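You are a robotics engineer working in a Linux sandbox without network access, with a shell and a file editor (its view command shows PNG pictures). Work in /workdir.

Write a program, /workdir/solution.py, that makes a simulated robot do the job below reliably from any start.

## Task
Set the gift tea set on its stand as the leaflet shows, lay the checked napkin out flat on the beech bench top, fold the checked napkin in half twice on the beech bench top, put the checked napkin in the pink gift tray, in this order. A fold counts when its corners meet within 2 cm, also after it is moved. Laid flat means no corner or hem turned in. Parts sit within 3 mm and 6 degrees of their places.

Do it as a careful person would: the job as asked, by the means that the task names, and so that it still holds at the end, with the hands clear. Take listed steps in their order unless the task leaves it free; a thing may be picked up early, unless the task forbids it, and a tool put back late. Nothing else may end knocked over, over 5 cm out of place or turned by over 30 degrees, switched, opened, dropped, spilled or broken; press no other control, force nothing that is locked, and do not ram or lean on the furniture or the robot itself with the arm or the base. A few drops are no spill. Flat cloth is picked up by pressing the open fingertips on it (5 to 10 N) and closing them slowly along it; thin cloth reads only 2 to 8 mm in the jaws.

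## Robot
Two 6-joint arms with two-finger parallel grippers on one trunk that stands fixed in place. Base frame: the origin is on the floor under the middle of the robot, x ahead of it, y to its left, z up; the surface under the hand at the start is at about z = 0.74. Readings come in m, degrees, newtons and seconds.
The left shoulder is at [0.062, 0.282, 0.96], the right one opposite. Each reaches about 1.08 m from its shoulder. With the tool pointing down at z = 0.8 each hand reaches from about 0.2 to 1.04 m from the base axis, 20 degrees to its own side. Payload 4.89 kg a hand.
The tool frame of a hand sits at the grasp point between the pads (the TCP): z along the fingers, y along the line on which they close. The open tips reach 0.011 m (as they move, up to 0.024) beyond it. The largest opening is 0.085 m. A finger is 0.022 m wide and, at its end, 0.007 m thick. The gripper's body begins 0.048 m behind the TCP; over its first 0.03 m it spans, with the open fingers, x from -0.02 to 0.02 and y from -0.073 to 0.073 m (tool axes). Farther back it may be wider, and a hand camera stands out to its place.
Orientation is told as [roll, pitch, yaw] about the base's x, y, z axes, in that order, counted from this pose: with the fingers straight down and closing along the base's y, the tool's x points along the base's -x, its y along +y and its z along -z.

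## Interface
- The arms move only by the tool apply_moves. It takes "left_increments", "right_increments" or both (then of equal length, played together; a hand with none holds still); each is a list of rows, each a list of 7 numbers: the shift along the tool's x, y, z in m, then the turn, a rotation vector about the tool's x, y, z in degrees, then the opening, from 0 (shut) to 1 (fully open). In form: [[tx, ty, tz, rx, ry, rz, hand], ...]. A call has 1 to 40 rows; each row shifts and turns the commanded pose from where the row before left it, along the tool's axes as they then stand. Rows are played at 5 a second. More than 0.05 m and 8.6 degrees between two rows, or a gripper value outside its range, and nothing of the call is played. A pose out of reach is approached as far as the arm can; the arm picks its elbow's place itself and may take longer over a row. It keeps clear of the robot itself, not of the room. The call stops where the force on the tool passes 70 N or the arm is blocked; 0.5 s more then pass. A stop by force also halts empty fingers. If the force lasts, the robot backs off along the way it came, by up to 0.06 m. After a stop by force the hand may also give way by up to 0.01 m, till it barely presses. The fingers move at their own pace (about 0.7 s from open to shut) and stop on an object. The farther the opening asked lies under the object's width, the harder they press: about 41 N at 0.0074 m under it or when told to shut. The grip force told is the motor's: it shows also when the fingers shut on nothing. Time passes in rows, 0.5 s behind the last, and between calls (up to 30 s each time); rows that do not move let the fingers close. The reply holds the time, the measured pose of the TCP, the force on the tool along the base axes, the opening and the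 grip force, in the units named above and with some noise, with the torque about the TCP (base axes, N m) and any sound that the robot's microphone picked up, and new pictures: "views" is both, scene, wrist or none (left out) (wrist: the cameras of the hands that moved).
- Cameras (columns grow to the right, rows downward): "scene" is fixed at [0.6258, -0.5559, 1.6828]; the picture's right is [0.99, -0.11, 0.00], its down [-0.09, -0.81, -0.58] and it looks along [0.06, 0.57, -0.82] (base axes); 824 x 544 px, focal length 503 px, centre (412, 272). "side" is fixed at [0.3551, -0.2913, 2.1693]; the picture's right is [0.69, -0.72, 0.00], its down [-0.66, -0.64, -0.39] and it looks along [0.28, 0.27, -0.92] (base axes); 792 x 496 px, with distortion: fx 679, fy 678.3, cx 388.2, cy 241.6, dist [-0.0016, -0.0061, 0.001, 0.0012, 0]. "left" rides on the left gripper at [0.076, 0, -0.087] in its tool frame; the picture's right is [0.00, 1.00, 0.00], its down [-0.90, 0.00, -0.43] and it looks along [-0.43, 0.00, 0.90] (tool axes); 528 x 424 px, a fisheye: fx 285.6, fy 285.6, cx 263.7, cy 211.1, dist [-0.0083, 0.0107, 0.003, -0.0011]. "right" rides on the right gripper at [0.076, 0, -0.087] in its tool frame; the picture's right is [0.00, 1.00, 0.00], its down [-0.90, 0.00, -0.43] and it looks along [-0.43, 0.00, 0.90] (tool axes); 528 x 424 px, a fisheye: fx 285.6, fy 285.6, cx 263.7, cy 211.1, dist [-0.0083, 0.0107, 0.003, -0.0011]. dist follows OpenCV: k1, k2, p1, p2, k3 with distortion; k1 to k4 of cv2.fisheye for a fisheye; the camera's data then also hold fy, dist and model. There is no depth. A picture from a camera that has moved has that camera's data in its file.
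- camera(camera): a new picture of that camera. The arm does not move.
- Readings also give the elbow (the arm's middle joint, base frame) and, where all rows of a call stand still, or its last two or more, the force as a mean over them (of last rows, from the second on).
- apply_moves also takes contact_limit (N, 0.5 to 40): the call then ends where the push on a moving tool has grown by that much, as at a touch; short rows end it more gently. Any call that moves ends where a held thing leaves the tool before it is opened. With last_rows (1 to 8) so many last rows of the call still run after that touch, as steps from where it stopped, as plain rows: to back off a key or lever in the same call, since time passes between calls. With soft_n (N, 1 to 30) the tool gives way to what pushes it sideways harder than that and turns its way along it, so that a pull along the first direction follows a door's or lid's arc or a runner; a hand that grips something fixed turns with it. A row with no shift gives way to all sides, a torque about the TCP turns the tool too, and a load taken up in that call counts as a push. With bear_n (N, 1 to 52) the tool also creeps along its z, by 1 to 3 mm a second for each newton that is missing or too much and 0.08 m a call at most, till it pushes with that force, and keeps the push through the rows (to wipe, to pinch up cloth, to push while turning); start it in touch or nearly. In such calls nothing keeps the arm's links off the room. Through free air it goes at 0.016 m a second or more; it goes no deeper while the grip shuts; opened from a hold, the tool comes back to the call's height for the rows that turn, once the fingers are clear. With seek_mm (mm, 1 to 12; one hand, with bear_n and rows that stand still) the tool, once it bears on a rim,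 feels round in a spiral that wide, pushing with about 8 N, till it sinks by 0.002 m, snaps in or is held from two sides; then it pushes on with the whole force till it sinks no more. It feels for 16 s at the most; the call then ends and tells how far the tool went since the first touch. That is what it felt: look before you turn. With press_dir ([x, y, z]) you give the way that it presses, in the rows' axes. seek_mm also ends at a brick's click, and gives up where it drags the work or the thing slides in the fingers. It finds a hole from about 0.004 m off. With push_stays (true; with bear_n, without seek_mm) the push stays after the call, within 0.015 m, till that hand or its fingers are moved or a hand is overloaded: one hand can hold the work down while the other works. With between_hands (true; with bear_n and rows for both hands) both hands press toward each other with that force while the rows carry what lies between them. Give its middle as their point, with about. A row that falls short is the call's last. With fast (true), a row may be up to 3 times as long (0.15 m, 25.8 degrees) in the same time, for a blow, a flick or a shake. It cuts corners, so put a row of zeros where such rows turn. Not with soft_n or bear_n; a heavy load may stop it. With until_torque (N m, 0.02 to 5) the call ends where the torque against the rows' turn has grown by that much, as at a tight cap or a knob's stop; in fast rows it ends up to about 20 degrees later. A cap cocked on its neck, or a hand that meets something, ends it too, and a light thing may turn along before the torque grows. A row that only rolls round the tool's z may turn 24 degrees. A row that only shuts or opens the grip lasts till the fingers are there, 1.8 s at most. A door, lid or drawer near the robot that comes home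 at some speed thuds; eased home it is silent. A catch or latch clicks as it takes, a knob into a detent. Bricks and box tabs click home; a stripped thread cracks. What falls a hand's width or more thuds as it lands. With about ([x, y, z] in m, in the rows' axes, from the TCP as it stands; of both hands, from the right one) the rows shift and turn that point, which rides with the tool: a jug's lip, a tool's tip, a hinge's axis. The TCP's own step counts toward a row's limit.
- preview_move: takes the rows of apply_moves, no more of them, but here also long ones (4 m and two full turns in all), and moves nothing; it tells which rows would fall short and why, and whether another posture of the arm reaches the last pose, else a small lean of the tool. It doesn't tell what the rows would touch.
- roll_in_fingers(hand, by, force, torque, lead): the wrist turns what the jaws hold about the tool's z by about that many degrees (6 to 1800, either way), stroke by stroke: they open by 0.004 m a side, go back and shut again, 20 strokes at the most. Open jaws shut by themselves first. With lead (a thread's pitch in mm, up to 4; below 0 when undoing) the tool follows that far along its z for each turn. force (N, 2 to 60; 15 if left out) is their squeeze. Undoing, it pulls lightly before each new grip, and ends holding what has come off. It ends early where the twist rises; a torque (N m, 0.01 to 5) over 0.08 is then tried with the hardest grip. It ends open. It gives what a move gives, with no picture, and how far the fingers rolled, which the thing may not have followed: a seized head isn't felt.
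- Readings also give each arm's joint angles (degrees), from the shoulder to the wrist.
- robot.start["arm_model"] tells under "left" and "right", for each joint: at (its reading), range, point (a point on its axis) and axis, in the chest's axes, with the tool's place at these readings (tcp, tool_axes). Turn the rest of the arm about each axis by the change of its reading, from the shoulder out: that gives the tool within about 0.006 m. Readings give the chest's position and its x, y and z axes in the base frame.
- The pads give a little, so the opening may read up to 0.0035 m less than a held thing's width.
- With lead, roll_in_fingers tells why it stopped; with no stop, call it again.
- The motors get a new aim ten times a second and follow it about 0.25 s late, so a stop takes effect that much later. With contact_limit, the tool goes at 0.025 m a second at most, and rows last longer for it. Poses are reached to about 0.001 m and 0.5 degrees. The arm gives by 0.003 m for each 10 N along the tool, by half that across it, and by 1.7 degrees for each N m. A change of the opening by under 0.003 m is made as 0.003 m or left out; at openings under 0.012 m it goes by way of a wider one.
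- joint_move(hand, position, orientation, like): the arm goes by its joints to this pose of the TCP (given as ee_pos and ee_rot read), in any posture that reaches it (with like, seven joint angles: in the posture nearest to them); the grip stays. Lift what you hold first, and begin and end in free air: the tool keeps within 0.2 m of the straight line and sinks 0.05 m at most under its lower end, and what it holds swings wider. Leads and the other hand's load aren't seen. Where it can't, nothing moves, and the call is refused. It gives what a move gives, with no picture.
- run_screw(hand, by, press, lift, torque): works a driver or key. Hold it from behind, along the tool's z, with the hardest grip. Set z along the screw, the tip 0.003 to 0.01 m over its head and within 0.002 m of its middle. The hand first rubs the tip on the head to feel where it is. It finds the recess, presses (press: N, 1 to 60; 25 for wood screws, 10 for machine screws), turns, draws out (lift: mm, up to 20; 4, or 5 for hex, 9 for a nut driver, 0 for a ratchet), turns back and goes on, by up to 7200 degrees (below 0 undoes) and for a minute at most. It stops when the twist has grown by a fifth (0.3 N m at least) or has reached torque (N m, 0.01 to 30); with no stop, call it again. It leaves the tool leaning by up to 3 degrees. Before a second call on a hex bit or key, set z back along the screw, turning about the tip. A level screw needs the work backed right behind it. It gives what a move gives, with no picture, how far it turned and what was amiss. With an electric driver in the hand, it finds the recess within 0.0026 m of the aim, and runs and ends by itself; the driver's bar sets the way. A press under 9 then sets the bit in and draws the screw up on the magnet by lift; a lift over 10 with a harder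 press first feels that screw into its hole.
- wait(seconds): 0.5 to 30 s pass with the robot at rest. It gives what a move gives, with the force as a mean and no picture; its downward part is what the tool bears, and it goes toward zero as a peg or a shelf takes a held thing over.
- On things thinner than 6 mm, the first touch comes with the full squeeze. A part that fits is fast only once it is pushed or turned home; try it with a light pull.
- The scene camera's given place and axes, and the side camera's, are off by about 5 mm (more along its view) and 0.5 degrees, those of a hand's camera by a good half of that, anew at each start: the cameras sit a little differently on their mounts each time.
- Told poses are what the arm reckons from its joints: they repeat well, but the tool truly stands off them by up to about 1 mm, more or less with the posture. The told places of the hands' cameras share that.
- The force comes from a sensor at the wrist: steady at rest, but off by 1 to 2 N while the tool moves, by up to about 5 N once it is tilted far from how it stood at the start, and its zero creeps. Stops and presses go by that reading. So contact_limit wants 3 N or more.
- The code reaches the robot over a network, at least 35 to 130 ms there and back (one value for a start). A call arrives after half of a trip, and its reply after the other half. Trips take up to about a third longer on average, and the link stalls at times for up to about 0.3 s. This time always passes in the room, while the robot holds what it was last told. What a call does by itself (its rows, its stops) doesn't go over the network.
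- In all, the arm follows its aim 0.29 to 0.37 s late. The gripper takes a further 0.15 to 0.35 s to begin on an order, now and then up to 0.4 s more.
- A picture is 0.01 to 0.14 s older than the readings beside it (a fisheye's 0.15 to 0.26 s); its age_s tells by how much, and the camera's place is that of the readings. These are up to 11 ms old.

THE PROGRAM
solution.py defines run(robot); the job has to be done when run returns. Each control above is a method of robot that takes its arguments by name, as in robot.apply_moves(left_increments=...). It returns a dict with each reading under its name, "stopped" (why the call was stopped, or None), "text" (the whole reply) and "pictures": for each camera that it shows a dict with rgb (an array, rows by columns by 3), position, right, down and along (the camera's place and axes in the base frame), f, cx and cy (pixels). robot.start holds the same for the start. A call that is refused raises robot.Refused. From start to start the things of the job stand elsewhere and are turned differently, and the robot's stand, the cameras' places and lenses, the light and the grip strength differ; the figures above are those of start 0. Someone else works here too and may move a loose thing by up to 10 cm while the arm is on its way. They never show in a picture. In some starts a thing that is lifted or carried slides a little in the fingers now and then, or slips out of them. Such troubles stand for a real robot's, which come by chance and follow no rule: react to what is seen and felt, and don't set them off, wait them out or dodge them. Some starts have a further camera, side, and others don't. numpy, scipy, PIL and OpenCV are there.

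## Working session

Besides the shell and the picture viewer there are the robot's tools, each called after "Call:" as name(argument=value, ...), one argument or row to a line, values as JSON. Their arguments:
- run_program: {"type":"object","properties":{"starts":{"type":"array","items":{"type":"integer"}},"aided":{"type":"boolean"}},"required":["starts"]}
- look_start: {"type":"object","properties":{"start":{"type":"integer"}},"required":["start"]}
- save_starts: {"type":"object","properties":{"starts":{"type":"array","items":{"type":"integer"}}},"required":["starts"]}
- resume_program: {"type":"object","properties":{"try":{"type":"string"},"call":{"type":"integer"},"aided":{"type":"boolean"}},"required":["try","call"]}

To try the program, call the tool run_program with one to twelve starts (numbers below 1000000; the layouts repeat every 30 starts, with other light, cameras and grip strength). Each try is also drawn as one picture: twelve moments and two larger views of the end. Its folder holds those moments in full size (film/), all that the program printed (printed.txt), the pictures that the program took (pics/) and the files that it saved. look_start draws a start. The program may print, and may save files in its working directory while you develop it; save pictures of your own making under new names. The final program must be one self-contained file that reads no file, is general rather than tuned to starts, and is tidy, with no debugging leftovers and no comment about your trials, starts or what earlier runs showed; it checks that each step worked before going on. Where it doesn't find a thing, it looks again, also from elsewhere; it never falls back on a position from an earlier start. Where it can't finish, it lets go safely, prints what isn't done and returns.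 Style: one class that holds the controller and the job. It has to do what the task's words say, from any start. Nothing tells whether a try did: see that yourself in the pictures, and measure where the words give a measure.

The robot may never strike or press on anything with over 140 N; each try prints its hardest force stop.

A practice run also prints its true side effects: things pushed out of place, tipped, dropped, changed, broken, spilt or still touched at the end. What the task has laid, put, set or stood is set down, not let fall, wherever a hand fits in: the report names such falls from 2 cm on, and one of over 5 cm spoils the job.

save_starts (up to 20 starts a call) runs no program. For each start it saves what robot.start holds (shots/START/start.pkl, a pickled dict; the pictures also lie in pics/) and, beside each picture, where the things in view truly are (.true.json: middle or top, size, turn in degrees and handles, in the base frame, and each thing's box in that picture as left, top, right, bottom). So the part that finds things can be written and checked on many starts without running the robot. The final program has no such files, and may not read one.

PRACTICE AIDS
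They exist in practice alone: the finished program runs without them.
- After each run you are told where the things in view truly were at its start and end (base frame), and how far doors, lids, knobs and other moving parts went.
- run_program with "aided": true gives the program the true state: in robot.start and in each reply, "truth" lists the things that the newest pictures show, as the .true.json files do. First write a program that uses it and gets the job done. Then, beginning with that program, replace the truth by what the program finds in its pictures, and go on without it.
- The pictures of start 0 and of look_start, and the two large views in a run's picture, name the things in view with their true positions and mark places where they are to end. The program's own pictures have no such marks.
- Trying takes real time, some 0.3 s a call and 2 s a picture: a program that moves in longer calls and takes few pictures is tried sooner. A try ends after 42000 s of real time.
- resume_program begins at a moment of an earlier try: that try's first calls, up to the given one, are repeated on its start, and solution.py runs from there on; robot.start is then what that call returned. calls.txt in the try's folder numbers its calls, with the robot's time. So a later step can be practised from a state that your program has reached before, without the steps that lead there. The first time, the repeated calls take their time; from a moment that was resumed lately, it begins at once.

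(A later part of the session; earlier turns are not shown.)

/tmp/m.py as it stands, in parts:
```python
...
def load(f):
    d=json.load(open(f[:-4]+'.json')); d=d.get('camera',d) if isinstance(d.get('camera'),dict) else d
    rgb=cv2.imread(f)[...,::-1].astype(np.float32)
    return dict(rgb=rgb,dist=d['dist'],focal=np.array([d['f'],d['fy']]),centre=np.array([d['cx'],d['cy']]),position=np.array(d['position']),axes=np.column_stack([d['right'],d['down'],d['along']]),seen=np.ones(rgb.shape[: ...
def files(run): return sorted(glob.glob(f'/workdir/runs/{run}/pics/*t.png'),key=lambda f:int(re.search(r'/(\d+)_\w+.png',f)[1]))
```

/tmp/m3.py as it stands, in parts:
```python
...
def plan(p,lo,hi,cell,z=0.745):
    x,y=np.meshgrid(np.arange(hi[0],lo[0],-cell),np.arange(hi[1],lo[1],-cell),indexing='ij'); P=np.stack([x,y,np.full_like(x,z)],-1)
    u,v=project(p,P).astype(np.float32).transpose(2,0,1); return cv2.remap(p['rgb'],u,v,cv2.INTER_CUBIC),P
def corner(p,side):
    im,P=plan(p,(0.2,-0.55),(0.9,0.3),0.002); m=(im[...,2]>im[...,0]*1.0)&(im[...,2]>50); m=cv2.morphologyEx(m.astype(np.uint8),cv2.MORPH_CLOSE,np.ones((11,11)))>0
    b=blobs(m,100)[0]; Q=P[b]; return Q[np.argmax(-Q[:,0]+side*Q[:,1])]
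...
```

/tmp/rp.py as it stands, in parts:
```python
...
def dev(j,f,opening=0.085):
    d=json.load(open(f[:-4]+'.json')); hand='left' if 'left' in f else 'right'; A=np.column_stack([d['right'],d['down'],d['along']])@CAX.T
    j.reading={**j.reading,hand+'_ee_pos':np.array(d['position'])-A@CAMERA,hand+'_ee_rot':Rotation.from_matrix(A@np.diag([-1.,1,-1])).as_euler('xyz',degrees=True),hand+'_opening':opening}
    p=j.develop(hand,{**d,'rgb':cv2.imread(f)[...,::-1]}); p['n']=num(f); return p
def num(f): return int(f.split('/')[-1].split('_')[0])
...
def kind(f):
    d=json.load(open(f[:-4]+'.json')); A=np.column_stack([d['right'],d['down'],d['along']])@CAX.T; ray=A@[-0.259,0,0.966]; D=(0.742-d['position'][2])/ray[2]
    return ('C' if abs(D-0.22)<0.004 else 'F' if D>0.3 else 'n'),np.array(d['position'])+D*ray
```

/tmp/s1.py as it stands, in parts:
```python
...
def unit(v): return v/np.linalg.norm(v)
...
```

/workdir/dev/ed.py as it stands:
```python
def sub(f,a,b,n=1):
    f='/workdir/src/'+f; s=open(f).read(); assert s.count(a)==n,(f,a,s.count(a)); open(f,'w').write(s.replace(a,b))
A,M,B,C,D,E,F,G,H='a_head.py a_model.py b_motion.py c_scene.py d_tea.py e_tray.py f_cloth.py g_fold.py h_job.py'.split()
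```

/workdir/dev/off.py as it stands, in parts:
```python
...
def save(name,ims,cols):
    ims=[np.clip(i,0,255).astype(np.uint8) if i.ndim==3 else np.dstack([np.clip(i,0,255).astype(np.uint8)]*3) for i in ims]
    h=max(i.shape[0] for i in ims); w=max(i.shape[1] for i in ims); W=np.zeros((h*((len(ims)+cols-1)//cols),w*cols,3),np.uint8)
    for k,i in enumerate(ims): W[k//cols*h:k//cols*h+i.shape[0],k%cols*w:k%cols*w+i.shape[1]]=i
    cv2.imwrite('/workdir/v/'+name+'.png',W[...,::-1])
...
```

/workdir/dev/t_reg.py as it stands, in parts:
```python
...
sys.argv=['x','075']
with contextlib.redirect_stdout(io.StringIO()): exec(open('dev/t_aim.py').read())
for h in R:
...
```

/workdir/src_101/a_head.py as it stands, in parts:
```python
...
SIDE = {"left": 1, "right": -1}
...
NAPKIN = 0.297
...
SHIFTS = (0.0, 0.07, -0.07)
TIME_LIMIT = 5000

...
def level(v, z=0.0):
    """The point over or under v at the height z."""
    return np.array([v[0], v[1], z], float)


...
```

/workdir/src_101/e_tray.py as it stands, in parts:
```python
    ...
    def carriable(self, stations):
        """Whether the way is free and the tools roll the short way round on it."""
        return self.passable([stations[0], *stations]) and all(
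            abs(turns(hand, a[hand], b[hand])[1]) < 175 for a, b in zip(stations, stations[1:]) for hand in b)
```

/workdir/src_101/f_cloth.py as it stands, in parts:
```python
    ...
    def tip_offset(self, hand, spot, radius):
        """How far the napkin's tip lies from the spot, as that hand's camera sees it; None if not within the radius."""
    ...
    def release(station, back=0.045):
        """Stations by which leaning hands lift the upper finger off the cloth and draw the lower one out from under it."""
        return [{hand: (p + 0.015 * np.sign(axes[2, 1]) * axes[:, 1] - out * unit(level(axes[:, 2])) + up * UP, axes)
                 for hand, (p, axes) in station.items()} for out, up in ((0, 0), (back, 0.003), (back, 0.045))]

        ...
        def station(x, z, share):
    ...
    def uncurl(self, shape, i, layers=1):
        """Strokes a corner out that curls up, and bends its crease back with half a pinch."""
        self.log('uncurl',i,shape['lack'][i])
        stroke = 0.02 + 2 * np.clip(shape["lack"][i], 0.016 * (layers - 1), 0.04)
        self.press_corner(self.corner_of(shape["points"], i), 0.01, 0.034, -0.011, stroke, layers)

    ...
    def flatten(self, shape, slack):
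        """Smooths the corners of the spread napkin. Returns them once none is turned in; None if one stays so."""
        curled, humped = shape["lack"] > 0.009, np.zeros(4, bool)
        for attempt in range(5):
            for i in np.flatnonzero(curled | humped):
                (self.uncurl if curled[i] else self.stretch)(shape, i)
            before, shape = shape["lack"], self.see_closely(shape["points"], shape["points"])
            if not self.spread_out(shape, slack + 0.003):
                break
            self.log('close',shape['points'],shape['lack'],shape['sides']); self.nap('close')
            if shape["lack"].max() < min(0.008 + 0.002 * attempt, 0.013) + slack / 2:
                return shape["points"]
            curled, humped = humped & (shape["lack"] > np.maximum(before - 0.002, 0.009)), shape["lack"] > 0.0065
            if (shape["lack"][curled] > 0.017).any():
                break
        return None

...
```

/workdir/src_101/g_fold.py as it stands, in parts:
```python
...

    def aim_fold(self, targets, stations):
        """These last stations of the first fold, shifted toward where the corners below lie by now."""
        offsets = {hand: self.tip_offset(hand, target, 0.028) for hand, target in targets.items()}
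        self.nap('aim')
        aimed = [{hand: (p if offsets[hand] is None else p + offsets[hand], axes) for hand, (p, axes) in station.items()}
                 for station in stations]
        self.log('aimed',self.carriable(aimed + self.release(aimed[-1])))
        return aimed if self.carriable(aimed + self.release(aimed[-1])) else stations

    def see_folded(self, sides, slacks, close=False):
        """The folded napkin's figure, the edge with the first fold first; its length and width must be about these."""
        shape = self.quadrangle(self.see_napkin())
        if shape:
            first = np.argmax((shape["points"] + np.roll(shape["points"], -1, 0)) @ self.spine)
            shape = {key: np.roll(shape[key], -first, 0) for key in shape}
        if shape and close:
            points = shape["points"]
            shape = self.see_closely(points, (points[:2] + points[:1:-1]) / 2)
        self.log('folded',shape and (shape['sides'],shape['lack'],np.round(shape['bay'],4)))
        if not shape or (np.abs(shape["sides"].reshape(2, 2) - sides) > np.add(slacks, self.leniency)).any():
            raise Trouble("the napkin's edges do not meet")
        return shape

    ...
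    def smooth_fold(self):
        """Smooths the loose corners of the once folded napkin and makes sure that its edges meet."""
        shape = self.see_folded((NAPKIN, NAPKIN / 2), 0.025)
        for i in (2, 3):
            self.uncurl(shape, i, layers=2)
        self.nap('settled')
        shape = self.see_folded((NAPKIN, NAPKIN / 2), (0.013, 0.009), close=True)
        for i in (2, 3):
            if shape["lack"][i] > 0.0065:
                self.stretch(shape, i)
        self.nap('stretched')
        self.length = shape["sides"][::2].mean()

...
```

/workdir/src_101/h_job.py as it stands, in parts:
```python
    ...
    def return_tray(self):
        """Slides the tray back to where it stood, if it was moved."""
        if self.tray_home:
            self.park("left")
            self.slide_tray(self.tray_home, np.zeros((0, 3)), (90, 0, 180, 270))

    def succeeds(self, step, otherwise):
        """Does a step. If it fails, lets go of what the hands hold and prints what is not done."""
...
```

```bash
cd /workdir && cat > /tmp/e.py <<'EOF'
exec(open('dev/ed.py').read())
s=open(G).read(); a=s.index('    def aim_fold'); b=s.index('    def see_folded')
s=s[:a]+'''    def aim_fold(self, targets, stations):
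        """These last stations of the first fold, shifted toward where the corners below lie by now.

        A lower half that has turned shows that the upper one hangs off to a side; the hands go the other way by as much."""
        left, right = (self.tip_offset(hand, targets[hand], 0.028) for hand in SIDE)
        left, right = (np.zeros(3) if offset is None else offset for offset in (left, right))
        back, across = unit(targets["left"]["inward"] + targets["right"]["inward"]), unit(targets["left"]["tip"] - targets["right"]["tip"])
        skew = (right - left) @ back / 2
        shift = (0.001 + abs(skew) / 2) * back - (0.0025 + skew + (left + right) @ across / 2) * across
        self.nap('aim')
        for shares in sorted(itertools.product((1, 0.7, 0.4, 0), repeat=2), key=sum, reverse=True):
            offsets = dict(zip(SIDE, (shares[0] * (left + shift), shares[1] * (right + shift))))
            aimed = [{hand: (p + offsets[hand], axes) for hand, (p, axes) in station.items()} for station in stations]
            if self.carriable(aimed + self.release(aimed[-1])):
                self.log('aimed',shares)
                return aimed
        return stations

'''+s[b:]
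open(G,'w').write(s)
sub(G,'''        shape = self.see_folded((NAPKIN, NAPKIN / 2), 0.025)
        for i in (2, 3):
            self.uncurl(shape, i, layers=2)
''','''        for i in (2, 3):
            self.uncurl(self.see_folded((NAPKIN, NAPKIN / 2), 0.025), i, layers=2)
''')
sub(F,'''            for i in np.flatnonzero(curled | humped):
''','''            for i in sorted(np.flatnonzero(curled | humped), key=lambda i: curled[i] + shape["lack"][i]):
''')
sub(A,'TIME_LIMIT = 5000','TIME_LIMIT = 2200')
EOF
python3 /tmp/e.py; cat dev/t_flow.py
```

```text
exec(open('dev/t_way.py').read().split('def true_leaf')[0])
def f(n):
    j=layout(n); F,R=j.front,j.right_edge; j.make_room(); j.reading['time_s']=j.robot.r['time_s']=0; S={'c':np.array([F+0.2+j.beyond,j.lane,BENCH+0.002]),'h':np.array([0.1485,0.1485])}
    def view(*a,**k):
        c,h=S['c'],S['h']; P=[c+[u*h[0],v*h[1],0] for u,v in ((-1,-1),(1,-1),(1,1),(-1,1))]
        for p in P: p[1]=max(p[1],R)
        b=np.vstack([np.linspace(a,e,int(1000*np.linalg.norm(a-e)),endpoint=False) for a,e in zip(P,P[1:]+P[:1])]); j.napkin=level(b.mean(0),BENCH)
        return {'border':b,'area':4*h[0]*h[1],'middle':j.napkin,'cut':[]}
    j.see_napkin=view; j.outline=view; j.nap=lambda *a:0; j.shoot=lambda h:1
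    let_go,shove,carry=j.let_go,j.shove,j.carry_from_edge
    def lg(*a):
        let_go(*a)
        if S['h'][0]>0.1: S['h'][0]/=2; S['c'][0]-=S['h'][0]
    def sh(p,d,g,gd): shove(p,d,g,gd); S['c'][:2]+=(g-p)[:2]
    def ca(*a):
        carry(*a)
        if S['h'][1]>0.1: S['h'][1]/=2; S['c'][1]+=S['h'][1]
        else: S['c'][:2]=j.tray[0][:2]
    j.let_go,j.shove,j.carry_from_edge=lg,sh,ca
    ok=j.succeeds(j.pack_napkin,'x'); j.return_tray()
    return '%d %s %s'%(n,ok,[a[1:] if a[0][0]!='T' else a for a in j.L if a[0][0]=='T' or a[0] in('turning','plan')])
if __name__=='__main__':
  with Pool(2) as pool:
    R=list(pool.imap(f,range(30))); import collections; print(collections.Counter(r.split(' ',1)[1][:200] for r in R)); print([r[:1500] for r in R if 'TROUBLE' in r][:3])Traceback (most recent call last):
  File "/tmp/e.py", line 2, in <module>
    s=open(G).read(); a=s.index('    def aim_fold'); b=s.index('    def see_folded')
      ~~~~^^^
FileNotFoundError: [Errno 2] No such file or directory: 'g_fold.py'
```

```bash
cd /workdir && sed -i "s/open(G)/open('src\/'+G)/; s/open(G,'w')/open('src\/'+G,'w')/" /tmp/e.py && python3 /tmp/e.py && python3 - <<'EOF'
s=open('dev/t_flow.py').read()
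s=s.replace("    ok=j.succeeds(j.pack_napkin,'x'); j.return_tray()","""    aim=j.aim_fold; out=[]
    def af(t,st):
        to=j.tip_offset
        for r,l in (((0.010,0.002),(-0.012,0.003)),((-0.006,0.001),(0.006,0.002)),((-0.002,-0.008),(-0.003,-0.002)),((0.003,0.002),(-0.001,0))):
            j.tip_offset=lambda h,*a:level(r if h=='right' else l); res=aim(t,st); out.append(j.L[-1][1])
        j.tip_offset=to; return res
    j.aim_fold=af
    ok=j.succeeds(j.fold_first,'x'); return '%d %s %s'%(n,ok,out)""")
s=s.replace("print(collections","print([r for r in R if r.count('(1, 1)')<4]); print(collections")
open('dev/t_aim.py','w').write(s)
EOF
time OMP_NUM_THREADS=1 python3 dev/t_aim.py
```

```text
['1 True [(1, 1), (1, 0.4), (1, 0), (1, 1)]', '3 True [(1, 1), (1, 1), (1, 0.7), (1, 1)]', '8 True [(1, 1), (1, 1), (1, 0.7), (1, 1)]', '9 True [(1, 1), (1, 0.4), (1, 1), (1, 1)]', '27 True [(1, 1), (1, 1), (1, 0.7), (1, 1)]', '28 True [(1, 1), (1, 1), (1, 0), (1, 1)]']
Counter({'True [(1, 1), (1, 1), (1, 1), (1, 1)]': 24, 'True [(1, 1), (1, 1), (1, 0.7), (1, 1)]': 3, 'True [(1, 1), (1, 0.4), (1, 0), (1, 1)]': 1, 'True [(1, 1), (1, 0.4), (1, 1), (1, 1)]': 1, 'True [(1, 1), (1, 1), (1, 0), (1, 1)]': 1})
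[]
real	0m25.759s
user	0m49.436s
sys	0m0.157s
```

```bash
cd /workdir && python3 dev/strip.py && cp final.py solution.py && cp -r src src_102 && cp final.py dev/final_102.py && python3 -c "import solution" && diff dev/final_101.py final.py
```

```text
unused function __init__
unknown attributes set()
2027 lines, longest 139 over 140: 0 over 120: 97
42c42
< TIME_LIMIT = 5000
---
> TIME_LIMIT = 2200
1692c1692
<             for i in np.flatnonzero(curled | humped):
---
>             for i in sorted(np.flatnonzero(curled | humped), key=lambda i: curled[i] + shape["lack"][i]):
1808,1812c1808,1821
<         """These last stations of the first fold, shifted toward where the corners below lie by now."""
<         offsets = {hand: self.tip_offset(hand, target, 0.028) for hand, target in targets.items()}
<         aimed = [{hand: (p if offsets[hand] is None else p + offsets[hand], axes) for hand, (p, axes) in station.items()}
<                  for station in stations]
<         return aimed if self.carriable(aimed + self.release(aimed[-1])) else stations
---
>         """These last stations of the first fold, shifted toward where the corners below lie by now.
> 
>         A lower half that has turned shows that the upper one hangs off to a side; the hands go the other way by as much."""
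>         left, right = (self.tip_offset(hand, targets[hand], 0.028) for hand in SIDE)
>         left, right = (np.zeros(3) if offset is None else offset for offset in (left, right))
>         back, across = unit(targets["left"]["inward"] + targets["right"]["inward"]), unit(targets["left"]["tip"] - targets["right"]["tip"])
>         skew = (right - left) @ back / 2
>         shift = (0.001 + abs(skew) / 2) * back - (0.0025 + skew + (left + right) @ across / 2) * across
>         for shares in sorted(itertools.product((1, 0.7, 0.4, 0), repeat=2), key=sum, reverse=True):
>             offsets = dict(zip(SIDE, (shares[0] * (left + shift), shares[1] * (right + shift))))
>             aimed = [{hand: (p + offsets[hand], axes) for hand, (p, axes) in station.items()} for station in stations]
>             if self.carriable(aimed + self.release(aimed[-1])):
>                 return aimed
>         return stations
1856d1864
<         shape = self.see_folded((NAPKIN, NAPKIN / 2), 0.025)
1858c1866
<             self.uncurl(shape, i, layers=2)
---
>             self.uncurl(self.see_folded((NAPKIN, NAPKIN / 2), 0.025), i, layers=2)
```

Call:
run_program(
  starts=[192,193,194,195,196,197,198,199,200,201,202,203],
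)

```text
start 192: the program ran to its end; ended at 2347 s after 1656 calls; force stops 0; side effects: none; picture: runs/102_start192/film.png
truly, at the start (base frame, m): tea set stand middle [0.547, 0.147, 0.747], turned -104.0 degrees; gift teapot middle [0.753, 0.351, 0.777], turned 124.0 degrees; coiled teapot lid middle [0.752, 0.193, 0.759], turned -90.0 degrees; gift teacup middle [0.803, 0.241, 0.757], turned -79.0 degrees; gift teacup middle [0.758, 0.135, 0.764], turned 138.0 degrees; gift teacup middle [0.728, 0.274, 0.764], turned -120.0 degrees; gift teacup middle [0.692, 0.166, 0.764], turned 8.0 degrees; checked napkin middle [0.677, -0.032, 0.755], its own corners [[0.607, -0.026, 0.741], [0.711, -0.067, 0.745], [0.758, -0.066, 0.741], [0.616, 0.077, 0.741]], 30% lying open; beech bench top top [0.83, 0.145, 0.74], turned -90.0 degrees; tray top [0.6, -0.352, 0.744], turned -88.0 degrees; board of tea things middle [0.72, 0.245, 0.746], turned -90.0 degrees; pink gift tray middle [0.6, -0.352, 0.751], turned -88.0 degrees
truly, at the end (base frame, m): tea set stand middle [0.547, 0.147, 0.747], turned -104.0 degrees; gift teapot middle [0.569, 0.136, 0.774], turned -104.0 degrees; coiled teapot lid middle [0.57, 0.141, 0.8], turned 156.0 degrees; gift teacup middle [0.497, 0.084, 0.761], turned -106.0 degrees; gift teacup middle [0.509, 0.131, 0.761], turned -105.0 degrees; gift teacup middle [0.521, 0.178, 0.761], turned -105.0 degrees; gift teacup middle [0.533, 0.223, 0.761], turned -104.0 degrees; checked napkin middle [0.523, -0.192, 0.745], its own corners [[0.487, -0.313, 0.741], [0.428, -0.235, 0.677], [0.521, -0.002, 0.741], [0.687, -0.223, 0.755]], 60% lying open; beech bench top top [0.83, 0.145, 0.74], turned -90.0 degrees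; tray top [0.601, -0.352, 0.744], turned -88.0 degrees; pink gift tray middle [0.601, -0.352, 0.751], turned -88.0 degrees; board of tea things middle [0.72, 0.245, 0.746], turned -90.0 degrees
Not done: the napkin is not folded and in the tray (the napkin could not be laid flat).

start 193: the program ran to its end; ended at 1349 s after 959 calls; force stops 0; side effects: none; picture: runs/102_start193/film.png
truly, at the start (base frame, m): tea set stand middle [0.565, 0.292, 0.747], turned -94.0 degrees; gift teapot middle [0.672, 0.179, 0.777], turned 79.0 degrees; coiled teapot lid middle [0.754, 0.228, 0.759], turned -94.0 degrees; gift teacup middle [0.738, 0.177, 0.764], turned 163.0 degrees; gift teacup middle [0.725, 0.318, 0.764], turned 24.0 degrees; gift teacup middle [0.648, 0.375, 0.758], turned -58.0 degrees; gift teacup middle [0.721, 0.396, 0.764], turned 40.0 degrees; checked napkin middle [0.717, -0.012, 0.759], its own corners [[0.619, -0.032, 0.741], [0.752, -0.046, 0.742], [0.805, -0.031, 0.741], [0.642, 0.077, 0.741]], 30% lying open; beech bench top top [0.83, 0.195, 0.74], turned -90.0 degrees; tray top [0.587, -0.202, 0.744], turned -95.0 degrees; pink gift tray middle [0.587, -0.202, 0.751], turned -95.0 degrees; board of tea things middle [0.725, 0.282, 0.746], turned -94.0 degrees
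truly, at the end (base frame, m): tea set stand middle [0.565, 0.292, 0.747], turned -94.0 degrees; gift teapot middle [0.589, 0.285, 0.774], turned -93.0 degrees; coiled teapot lid middle [0.589, 0.29, 0.8], turned -176.0 degrees; gift teacup middle [0.529, 0.22, 0.761], turned -93.0 degrees; gift teacup middle [0.534, 0.316, 0.761], turned -93.0 degrees; gift teacup middle [0.538, 0.364, 0.761], turned -93.0 degrees; gift teacup middle [0.532, 0.268, 0.761], turned -93.0 degrees; checked napkin middle [0.595, -0.203, 0.748], its own corners [[0.529, -0.265, 0.754], [0.526, -0.27, 0.746], [0.517, -0.267, 0.751], [0.569, -0.247, 0.745]], 26% lying open; beech bench top top [0.83, 0.195, 0.74], turned -90.0 degrees; tray top [0.586, -0.203, 0.744], turned -96.0 degrees; pink gift tray middle [0.586, -0.203, 0.751], turned -96.0 degrees; board of tea things middle [0.725, 0.282, 0.746], turned -94.0 degrees

start 194: the program ran to its end; ended at 1356 s after 914 calls; force stops 0; side effects: none; picture: runs/102_start194/film.png
truly, at the start (base frame, m): tea set stand middle [0.451, 0.361, 0.747], turned -94.0 degrees; gift teapot middle [0.616, 0.373, 0.777], turned -64.0 degrees; coiled teapot lid middle [0.652, 0.293, 0.759], turned -90.0 degrees; gift teacup middle [0.558, 0.474, 0.756], turned 46.0 degrees; gift teacup middle [0.672, 0.244, 0.764], turned 33.0 degrees; gift teacup middle [0.538, 0.298, 0.758], turned -44.0 degrees; gift teacup middle [0.638, 0.474, 0.756], turned 50.0 degrees; checked napkin middle [0.566, 0.039, 0.757], its own corners [[0.507, 0.049, 0.741], [0.598, 0.009, 0.743], [0.658, 0.002, 0.741], [0.49, 0.145, 0.741]], 32% lying open; beech bench top top [0.73, 0.245, 0.74], turned -90.0 degrees; tray top [0.541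, -0.223, 0.744], turned -89.0 degrees; board of tea things middle [0.62, 0.345, 0.746], turned -90.0 degrees; pink gift tray middle [0.541, -0.223, 0.751], turned -89.0 degrees; tea set leaflet middle [0.969, 0.265, 0.873], turned -87.0 degrees
truly, at the end (base frame, m): tea set stand middle [0.451, 0.361, 0.747], turned -94.0 degrees; gift teapot middle [0.475, 0.354, 0.774], turned -94.0 degrees; coiled teapot lid middle [0.476, 0.358, 0.8], turned 143.0 degrees; gift teacup middle [0.424, 0.434, 0.761], turned -95.0 degrees; gift teacup middle [0.414, 0.29, 0.761], turned -95.0 degrees; gift teacup middle [0.418, 0.338, 0.761], turned -93.0 degrees; gift teacup middle [0.421, 0.386, 0.761], turned -93.0 degrees; checked napkin middle [0.547, -0.216, 0.747], its own corners [[0.476, -0.286, 0.745], [0.477, -0.284, 0.747], [0.471, -0.282, 0.745], [0.49, -0.273, 0.747]], 25% lying open; beech bench top top [0.73, 0.245, 0.74], turned -90.0 degrees; tray top [0.539, -0.222, 0.744], turned -90.0 degrees; board of tea things middle [0.62, 0.345, 0.746], turned -90.0 degrees; pink gift tray middle [0.539, -0.222, 0.751], turned -90.0 degrees

start 195: the program ran to its end; ended at 1117 s after 810 calls; force stops 0; side effects: none; picture: runs/102_start195/film.png
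truly, at the start (base frame, m): tea set stand middle [0.453, 0.248, 0.747], turned -90.0 degrees; gift teapot middle [0.652, 0.278, 0.777], turned -90.0 degrees; coiled teapot lid middle [0.708, 0.208, 0.752], turned 120.0 degrees; gift teacup middle [0.701, 0.357, 0.758], turned 135.0 degrees; gift teacup middle [0.555, 0.332, 0.764], turned -33.0 degrees; gift teacup middle [0.631, 0.145, 0.764], turned 82.0 degrees; gift teacup middle [0.59, 0.231, 0.764], turned -27.0 degrees; checked napkin middle [0.625, -0.093, 0.755], its own corners [[0.579, -0.101, 0.742], [0.667, -0.13, 0.741], [0.736, -0.09, 0.741], [0.54, 0.019, 0.741]], 35% lying open; beech bench top top [0.73, 0.145, 0.74], turned -90.0 degrees; tray top [0.552, -0.304, 0.744], turned -98.0 degrees; pink gift tray middle [0.552, -0.304, 0.751], turned -98.0 degrees; board of tea things middle [0.62, 0.245, 0.746], turned -90.0 degrees
truly, at the end (base frame, m): tea set stand middle [0.453, 0.248, 0.747], turned -90.0 degrees; gift teapot middle [0.476, 0.243, 0.774], turned -90.0 degrees; coiled teapot lid middle [0.476, 0.248, 0.8], turned 45.0 degrees; gift teacup middle [0.421, 0.175, 0.761], turned -89.0 degrees; gift teacup middle [0.42, 0.318, 0.761], turned -89.0 degrees; gift teacup middle [0.421, 0.223, 0.761], turned -90.0 degrees; gift teacup middle [0.42, 0.271, 0.761], turned -90.0 degrees; checked napkin middle [0.554, -0.303, 0.747], its own corners [[0.471, -0.36, 0.75], [0.473, -0.361, 0.745], [0.477, -0.365, 0.745], [0.477, -0.359, 0.745]], 27% lying open; beech bench top top [0.73, 0.145, 0.74], turned -90.0 degrees; tray top [0.552, -0.303, 0.744], turned -98.0 degrees; pink gift tray middle [0.552, -0.303, 0.751], turned -98.0 degrees; board of tea things middle [0.62, 0.245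, 0.746], turned -90.0 degrees

start 196: the program ran to its end; ended at 1859 s after 1328 calls; force stops 0; side effects: none; picture: runs/102_start196/film.png
truly, at the start (base frame, m): tea set stand middle [0.399, 0.324, 0.747], turned -88.0 degrees; gift teapot middle [0.614, 0.462, 0.777], turned 117.0 degrees; coiled teapot lid middle [0.602, 0.293, 0.759], turned -90.0 degrees; gift teacup middle [0.584, 0.337, 0.764], turned -24.0 degrees; gift teacup middle [0.622, 0.202, 0.752], turned 8.0 degrees; gift teacup middle [0.488, 0.369, 0.758], turned -50.0 degrees; gift teacup middle [0.487, 0.228, 0.756], turned 150.0 degrees; checked napkin middle [0.603, 0.081, 0.758], its own corners [[0.526, 0.101, 0.747], [0.627, 0.052, 0.747], [0.699, 0.032, 0.741], [0.562, 0.191, 0.741]], 28% lying open; beech bench top top [0.68, 0.245, 0.74], turned -90.0 degrees; tray top [0.458, -0.136, 0.744], turned -114.0 degrees; tea set leaflet middle [0.849, 0.239, 0.873], turned -79.0 degrees; board of tea things middle [0.57, 0.345, 0.746], turned -90.0 degrees; pink gift tray middle [0.458, -0.136, 0.751], turned -114.0 degrees
truly, at the end (base frame, m): tea set stand middle [0.399, 0.324, 0.747], turned -88.0 degrees; gift teapot middle [0.424, 0.32, 0.774], turned -88.0 degrees; coiled teapot lid middle [0.423, 0.325, 0.8], turned 165.0 degrees; gift teacup middle [0.368, 0.297, 0.761], turned -90.0 degrees; gift teacup middle [0.369, 0.249, 0.761], turned -89.0 degrees; gift teacup middle [0.365, 0.394, 0.761], turned -89.0 degrees; gift teacup middle [0.367, 0.346, 0.761], turned -88.0 degrees; checked napkin middle [0.467, -0.137, 0.747], its own corners [[0.387, -0.179, 0.752], [0.373, -0.175, 0.746], [0.372, -0.176, 0.745], [0.377, -0.165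, 0.745]], 26% lying open; beech bench top top [0.68, 0.245, 0.74], turned -90.0 degrees; tray top [0.46, -0.14, 0.744], turned -114.0 degrees; board of tea things middle [0.57, 0.345, 0.746], turned -90.0 degrees; pink gift tray middle [0.46, -0.14, 0.751], turned -114.0 degrees

start 197: the program ran to its end; ended at 1235 s after 867 calls; force stops 0; side effects: none; picture: runs/102_start197/film.png
truly, at the start (base frame, m): tea set stand middle [0.534, 0.408, 0.747], turned 62.0 degrees; gift teapot middle [0.779, 0.473, 0.777], turned -133.0 degrees; coiled teapot lid middle [0.752, 0.343, 0.759], turned -90.0 degrees; gift teacup middle [0.78, 0.287, 0.764], turned 13.0 degrees; gift teacup middle [0.724, 0.392, 0.764], turned -140.0 degrees; gift teacup middle [0.667, 0.483, 0.764], turned 175.0 degrees; gift teacup middle [0.685, 0.25, 0.752], turned 8.0 degrees; checked napkin middle [0.722, 0.061, 0.757], its own corners [[0.654, 0.036, 0.741], [0.774, 0.036, 0.741], [0.825, 0.091, 0.745], [0.631, 0.138, 0.741]], 28% lying open; beech bench top top [0.83, 0.295, 0.74], turned -90.0 degrees; tray top [0.594, -0.17, 0.744], turned -84.0 degrees; pink gift tray middle [0.594, -0.17, 0.751], turned -84.0 degrees; board of tea things middle [0.72, 0.395, 0.746], turned -90.0 degrees
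truly, at the end (base frame, m): tea set stand middle [0.534, 0.408, 0.747], turned 62.0 degrees; gift teapot middle [0.515, 0.424, 0.774], turned 62.0 degrees; coiled teapot lid middle [0.513, 0.421, 0.8], turned -40.0 degrees; gift teacup middle [0.596, 0.458, 0.761], turned 61.0 degrees; gift teacup middle [0.55, 0.373, 0.761], turned 60.0 degrees; gift teacup middle [0.574, 0.416, 0.761], turned 63.0 degrees; gift teacup middle [0.529, 0.33, 0.761], turned 62.0 degrees; checked napkin middle [0.602, -0.166, 0.747], its own corners [[0.543, -0.245, 0.745], [0.543, -0.243, 0.748], [0.544, -0.24, 0.751], [0.541, -0.24, 0.745]], 26% lying open; beech bench top top [0.83, 0.295, 0.74], turned -90.0 degrees; tray top [0.596, -0.171, 0.744], turned -84.0 degrees; board of tea things middle [0.72, 0.395, 0.746], turned -90.0 degrees; pink gift tray middle [0.596, -0.171, 0.751], turned -84.0 degrees

start 198: the program ran to its end; ended at 1024 s after 723 calls; force stops 0; side effects: none; picture: runs/102_start198/film.png
truly, at the start (base frame, m): tea set stand middle [0.493, 0.326, 0.747], turned -82.0 degrees; gift teapot middle [0.702, 0.278, 0.777], turned -90.0 degrees; coiled teapot lid middle [0.702, 0.193, 0.759], turned -90.0 degrees; gift teacup middle [0.621, 0.348, 0.764], turned -49.0 degrees; gift teacup middle [0.634, 0.275, 0.764], turned -90.0 degrees; gift teacup middle [0.767, 0.34, 0.753], turned 87.0 degrees; gift teacup middle [0.606, 0.174, 0.764], turned -117.0 degrees; checked napkin middle [0.615, -0.024, 0.757], its own corners [[0.556, -0.03, 0.742], [0.649, -0.085, 0.741], [0.736, -0.026, 0.741], [0.523, 0.063, 0.741]], 34% lying open; beech bench top top [0.78, 0.145, 0.74], turned -90.0 degrees; tray top [0.563,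 -0.322, 0.744], turned -87.0 degrees; board of tea things middle [0.67, 0.245, 0.746], turned -90.0 degrees; pink gift tray middle [0.563, -0.322, 0.751], turned -87.0 degrees; tea set leaflet middle [0.95, 0.21, 0.873], turned -96.0 degrees
truly, at the end (base frame, m): tea set stand middle [0.493, 0.326, 0.747], turned -82.0 degrees; gift teapot middle [0.517, 0.325, 0.774], turned -82.0 degrees; coiled teapot lid middle [0.518, 0.33, 0.8], turned -163.0 degrees; gift teacup middle [0.451, 0.391, 0.761], turned -82.0 degrees; gift teacup middle [0.458, 0.344, 0.761], turned -82.0 degrees; gift teacup middle [0.471, 0.25, 0.761], turned -79.0 degrees; gift teacup middle [0.465, 0.297, 0.761], turned -82.0 degrees; checked napkin middle [0.567, -0.317, 0.747], its own corners [[0.498, -0.388, 0.745], [0.497, -0.387, 0.745], [0.494, -0.382, 0.745], [0.5, -0.387, 0.747]], 26% lying open; beech bench top top [0.78, 0.145, 0.74], turned -90.0 degrees; tray top [0.563, -0.324, 0.744], turned -88.0 degrees; pink gift tray middle [0.563, -0.324, 0.751], turned -88.0 degrees; board of tea things middle [0.67, 0.245, 0.746], turned -90.0 degrees

start 199: the program ran to its end; ended at 2314 s after 1750 calls; force stops 0; side effects: none; picture: runs/102_start199/film.png
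truly, at the start (base frame, m): tea set stand middle [0.37, 0.16, 0.747], turned -87.0 degrees; gift teapot middle [0.672, 0.07, 0.756], turned 71.0 degrees; coiled teapot lid middle [0.602, 0.143, 0.759], turned -90.0 degrees; gift teacup middle [0.601, 0.212, 0.764], turned -160.0 degrees; gift teacup middle [0.533, 0.206, 0.764], turned -1.0 degrees; gift teacup middle [0.651, 0.316, 0.758], turned -141.0 degrees; gift teacup middle [0.534, 0.142, 0.764], turned -44.0 degrees; checked napkin middle [0.527, -0.059, 0.76], its own corners [[0.471, -0.066, 0.741], [0.57, -0.075, 0.741], [0.639, -0.04, 0.741], [0.446, 0.038, 0.741]], 28% lying open; beech bench top top [0.68, 0.095, 0.74], turned -90.0 degrees; tray top [0.482, -0.384, 0.744], turned -82.0 degrees; board of tea things middle [0.57, 0.195, 0.746], turned -90.0 degrees; pink gift tray middle [0.482, -0.384, 0.751], turned -82.0 degrees; tea set leaflet middle [0.872, 0.0, 0.873], turned -104.0 degrees
truly, at the end (base frame, m): tea set stand middle [0.37, 0.16, 0.747], turned -87.0 degrees; gift teapot middle [0.394, 0.156, 0.774], turned -87.0 degrees; coiled teapot lid middle [0.394, 0.161, 0.8], turned -169.0 degrees; gift teacup middle [0.337, 0.181, 0.761], turned -86.0 degrees; gift teacup middle [0.334, 0.228, 0.761], turned -86.0 degrees; gift teacup middle [0.342, 0.085, 0.761], turned -86.0 degrees; gift teacup middle [0.34, 0.133, 0.761], turned -86.0 degrees; checked napkin middle [0.529, -0.156, 0.748], its own corners [[0.441, -0.256, 0.777], [0.4, -0.148, 0.757], [0.547, -0.08, 0.753], [0.519, -0.087, 0.741]], 45% lying open; beech bench top top [0.68, 0.095, 0.74], turned -90.0 degrees; tray top [0.482, -0.384, 0.744], turned -82.0 degrees; pink gift tray middle [0.482, -0.384,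 0.751], turned -82.0 degrees; board of tea things middle [0.57, 0.195, 0.746], turned -90.0 degrees
Not done: the napkin is not folded and in the tray (the napkin could not be laid flat).

start 200: the program ran to its end; ended at 1091 s after 768 calls; force stops 0; side effects: none; picture: runs/102_start200/film.png
truly, at the start (base frame, m): tea set stand middle [0.458, 0.328, 0.747], turned -87.0 degrees; gift teapot middle [0.738, 0.288, 0.76], turned 87.0 degrees; coiled teapot lid middle [0.663, 0.191, 0.759], turned -86.0 degrees; gift teacup middle [0.614, 0.327, 0.764], turned 114.0 degrees; gift teacup middle [0.562, 0.287, 0.764], turned -66.0 degrees; gift teacup middle [0.614, 0.201, 0.764], turned 175.0 degrees; gift teacup middle [0.572, 0.124, 0.764], turned 140.0 degrees; checked napkin middle [0.558, -0.032, 0.757], its own corners [[0.489, -0.031, 0.741], [0.582, -0.063, 0.746], [0.638, -0.058, 0.741], [0.493, 0.08, 0.741]], 29% lying open; beech bench top top [0.73, 0.145, 0.74], turned -90.0 degrees; tray top [0.558, -0.318, 0.744], turned -87.0 degrees; board of tea things middle [0.627, 0.24, 0.746], turned -86.0 degrees; pink gift tray middle [0.558, -0.318, 0.751], turned -87.0 degrees; tea set leaflet middle [0.908, 0.074, 0.873], turned -105.0 degrees
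truly, at the end (base frame, m): tea set stand middle [0.458, 0.328, 0.747], turned -87.0 degrees; gift teapot middle [0.483, 0.325, 0.774], turned -87.0 degrees; coiled teapot lid middle [0.483, 0.331, 0.8], turned -167.0 degrees; gift teacup middle [0.425, 0.349, 0.761], turned -86.0 degrees; gift teacup middle [0.422, 0.397, 0.761], turned -87.0 degrees; gift teacup middle [0.428, 0.301, 0.761], turned -86.0 degrees; gift teacup middle [0.431, 0.253, 0.761], turned -86.0 degrees; checked napkin middle [0.564, -0.31, 0.747], its own corners [[0.497, -0.383, 0.749], [0.497, -0.381, 0.748], [0.498, -0.381, 0.747], [0.497, -0.381, 0.75]], 26% lying open; beech bench top top [0.73, 0.145, 0.74], turned -90.0 degrees; tray top [0.559, -0.319, 0.744], turned -87.0 degrees; pink gift tray middle [0.559, -0.319, 0.751], turned -87.0 degrees; board of tea things middle [0.627, 0.24, 0.746], turned -86.0 degrees

start 201: the program ran to its end; ended at 933 s after 632 calls; force stops 0; side effects: none; picture: runs/102_start201/film.png
truly, at the start (base frame, m): tea set stand middle [0.573, 0.371, 0.747], turned -89.0 degrees; gift teapot middle [0.785, 0.311, 0.777], turned 174.0 degrees; coiled teapot lid middle [0.752, 0.243, 0.759], turned -90.0 degrees; gift teacup middle [0.783, 0.404, 0.764], turned -130.0 degrees; gift teacup middle [0.688, 0.182, 0.764], turned -102.0 degrees; gift teacup middle [0.668, 0.274, 0.764], turned -180.0 degrees; gift teacup middle [0.758, 0.167, 0.756], turned -106.0 degrees; checked napkin middle [0.628, -0.045, 0.756], its own corners [[0.578, -0.055, 0.741], [0.675, -0.065, 0.741], [0.724, -0.022, 0.741], [0.519, 0.03, 0.741]], 30% lying open; beech bench top top [0.83, 0.195, 0.74], turned -90.0 degrees; tray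 top [0.613, -0.266, 0.744], turned -109.0 degrees; pink gift tray middle [0.613, -0.266, 0.751], turned -109.0 degrees; board of tea things middle [0.72, 0.295, 0.746], turned -90.0 degrees; tea set leaflet middle [1.002, 0.153, 0.873], turned -108.0 degrees
truly, at the end (base frame, m): tea set stand middle [0.573, 0.371, 0.747], turned -89.0 degrees; gift teapot middle [0.597, 0.366, 0.774], turned -90.0 degrees; coiled teapot lid middle [0.598, 0.37, 0.8], turned -172.0 degrees; gift teacup middle [0.54, 0.393, 0.761], turned -89.0 degrees; gift teacup middle [0.542, 0.344, 0.761], turned -88.0 degrees; gift teacup middle [0.539, 0.441, 0.761], turned -88.0 degrees; gift teacup middle [0.543, 0.297, 0.761], turned -90.0 degrees; checked napkin middle [0.621, -0.267, 0.747], its own corners [[0.528, -0.31, 0.746], [0.548, -0.3, 0.748], [0.531, -0.303, 0.746], [0.532, -0.309, 0.748]], 26% lying open; beech bench top top [0.83, 0.195, 0.74], turned -90.0 degrees; tray top [0.614, -0.267, 0.744], turned -109.0 degrees; pink gift tray middle [0.614, -0.267, 0.751], turned -109.0 degrees; board of tea things middle [0.72, 0.295, 0.746], turned -90.0 degrees

start 202: the program ran to its end; ended at 955 s after 677 calls; force stops 0; side effects: none; picture: runs/102_start202/film.png
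truly, at the start (base frame, m): tea set stand middle [0.372, 0.241, 0.747], turned -76.0 degrees; gift teapot middle [0.591, 0.231, 0.777], turned -86.0 degrees; coiled teapot lid middle [0.597, 0.146, 0.759], turned -86.0 degrees; gift teacup middle [0.496, 0.302, 0.764], turned -134.0 degrees; gift teacup middle [0.597, 0.085, 0.764], turned 23.0 degrees; gift teacup middle [0.6, 0.3, 0.764], turned -75.0 degrees; gift teacup middle [0.467, 0.138, 0.752], turned -78.0 degrees; checked napkin middle [0.54, -0.134, 0.76], its own corners [[0.451, -0.153, 0.746], [0.564, -0.163, 0.748], [0.617, -0.162, 0.741], [0.476, -0.044, 0.741]], 26% lying open; beech bench top top [0.68, 0.095, 0.74], turned -90.0 degrees; tray top [0.445, -0.364, 0.744], turned -109.0 degrees; board of tea things middle [0.561, 0.196, 0.746], turned -86.0 degrees; pink gift tray middle [0.445, -0.364, 0.751], turned -109.0 degrees
truly, at the end (base frame, m): tea set stand middle [0.372, 0.241, 0.747], turned -76.0 degrees; gift teapot middle [0.397, 0.242, 0.774], turned -76.0 degrees; coiled teapot lid middle [0.395, 0.246, 0.8], turned -174.0 degrees; gift teacup middle [0.324, 0.302, 0.761], turned -75.0 degrees; gift teacup middle [0.359, 0.162, 0.761], turned -76.0 degrees; gift teacup middle [0.347, 0.209, 0.761], turned -76.0 degrees; gift teacup middle [0.335, 0.256, 0.761], turned -76.0 degrees; checked napkin middle [0.447, -0.362, 0.747], its own corners [[0.359, -0.402, 0.747], [0.358, -0.402, 0.746], [0.359, -0.399, 0.745], [0.36, -0.402, 0.748]], 26% lying open; beech bench top top [0.68, 0.095, 0.74], turned -90.0 degrees; tray top [0.445, -0.366, 0.744], turned -109.0 degrees; pink gift tray middle [0.445, -0.366, 0.751], turned -109.0 degrees; board of tea things middle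 [0.561, 0.196, 0.746], turned -86.0 degrees

start 203: the program ran to its end; ended at 1562 s after 1091 calls; force stops 0; side effects: none; picture: runs/102_start203/film.png
truly, at the start (base frame, m): tea set stand middle [0.501, 0.252, 0.747], turned -93.0 degrees; gift teapot middle [0.699, 0.281, 0.777], turned 6.0 degrees; coiled teapot lid middle [0.702, 0.143, 0.759], turned -90.0 degrees; gift teacup middle [0.634, 0.283, 0.764], turned -90.0 degrees; gift teacup middle [0.616, 0.113, 0.764], turned -64.0 degrees; gift teacup middle [0.634, 0.167, 0.764], turned -90.0 degrees; gift teacup middle [0.725, 0.085, 0.764], turned -142.0 degrees; checked napkin middle [0.693, -0.086, 0.757], its own corners [[0.639, -0.096, 0.741], [0.746, -0.098, 0.742], [0.794, -0.06, 0.741], [0.593, -0.013, 0.741]], 28% lying open; beech bench top top [0.78, 0.095, 0.74], turned -90.0 degrees; tray top [0.623, -0.31, 0.744], turned -92.0 degrees; pink gift tray middle [0.623, -0.31, 0.751], turned -92.0 degrees; board of tea things middle [0.67, 0.195, 0.746], turned -90.0 degrees
truly, at the end (base frame, m): tea set stand middle [0.501, 0.252, 0.747], turned -93.0 degrees; gift teapot middle [0.526, 0.246, 0.774], turned -93.0 degrees; coiled teapot lid middle [0.526, 0.251, 0.8], turned 172.0 degrees; gift teacup middle [0.473, 0.324, 0.761], turned -92.0 degrees; gift teacup middle [0.468, 0.228, 0.761], turned -92.0 degrees; gift teacup middle [0.471, 0.277, 0.761], turned -93.0 degrees; gift teacup middle [0.465, 0.181, 0.761], turned -94.0 degrees; checked napkin middle [0.633, -0.305, 0.747], its own corners [[0.559, -0.373, 0.748], [0.562, -0.37, 0.749], [0.564, -0.374, 0.745], [0.575, -0.359, 0.747]], 27% lying open; beech bench top top [0.78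, 0.095, 0.74], turned -90.0 degrees; tray top [0.626, -0.311, 0.744], turned -92.0 degrees; pink gift tray middle [0.626, -0.311, 0.751], turned -92.0 degrees; board of tea things middle [0.67, 0.195, 0.746], turned -90.0 degrees
```

```bash
cd /workdir && cat > /tmp/r3.py <<'EOF'
exec(open('/tmp/rp.py').read())
ims=[]
def tile(s,f,side):
    p=load(f); cc=corner(p,side)+[.025,-side*.025,0]; im=np.clip(plan(p,cc-0.05,cc+0.05,0.0005)[0],0,255).astype(np.uint8)[:200,:200].copy(); cv2.putText(im,f'{s} {num(f)} {side}',(2,12),0,.45,(255,0,0),1); ims.append(im)
for s in (193,194,201,203,196,195,197,198,200,202):
    F=[f for f in files(f'102_start{s}') if num(f)>0]; K=[kind(f) for f in F]; T=''.join(k[0] for k in K); m=list(re.finditer('nnnnF+CC',T))[-1]; a=m.start()+2; e=m.end()
    print(s,len(re.findall('nnnnF',T)),T[m.start():]); g=T.rfind('CCFFF',e,len(T)-12)+2
    for side in (-1,1):
        fc=min(range(e-2,e),key=lambda i:-side*K[i][1][1])
        for f in (F[a+2],F[fc],F[e] if side<0 else F[g-1]): tile(s,f,side)
    tile(s,F[g],1); tile(s,F[g+1],1); tile(s,F[-9],-1); tile(s,F[-7],-1)
save('a',ims,10)
ims=[]
for s in (192,199):
  for f in files(f'102_start{s}'):
    d=json.load(open(f[:-4]+'.json'))
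    if num(f)>330 and d['position'][2]>1.06:
        im,_=plan(load(f),(0.28,-0.45),(0.88,0.15),0.0036); im=np.clip(im,0,255).astype(np.uint8).copy(); cv2.putText(im,f'{s} {num(f)}',(2,12),0,.45,(255,0,0),1); ims.append(im)
print(len(ims)); save('b',ims,12)
EOF
OMP_NUM_THREADS=1 python3 /tmp/r3.py
```

```text
193 2 nnnnFFFCCFFCCFFFFFFFFFFFFFnnn
194 4 nnnnFFFCCFFCCFFFFFFFFFFFFFnnn
201 2 nnnnFFFCCFFCCFFFFFFFFFFFFFnnn
203 2 nnnnFFFCCFFCCFFFFFFFFFFFFFnnn
196 5 nnnnFFFCCFFCCFFFFFFFFFFFFFnnn
195 2 nnnnFFFCCFFCCFFFFFFFFFFFFFnnn
197 3 nnnnFFFCCFFCCFFFFFFFFFFFFFnnn
198 2 nnnnFFFCCFFCCFFFFFFFFFFFFFnnn
200 2 nnnnFFFCCFFCCFFFFFFFFFFFFFnnn
202 2 nnnnFFFCCFFCCFFFFFFFFFFFFFnnn
121
```

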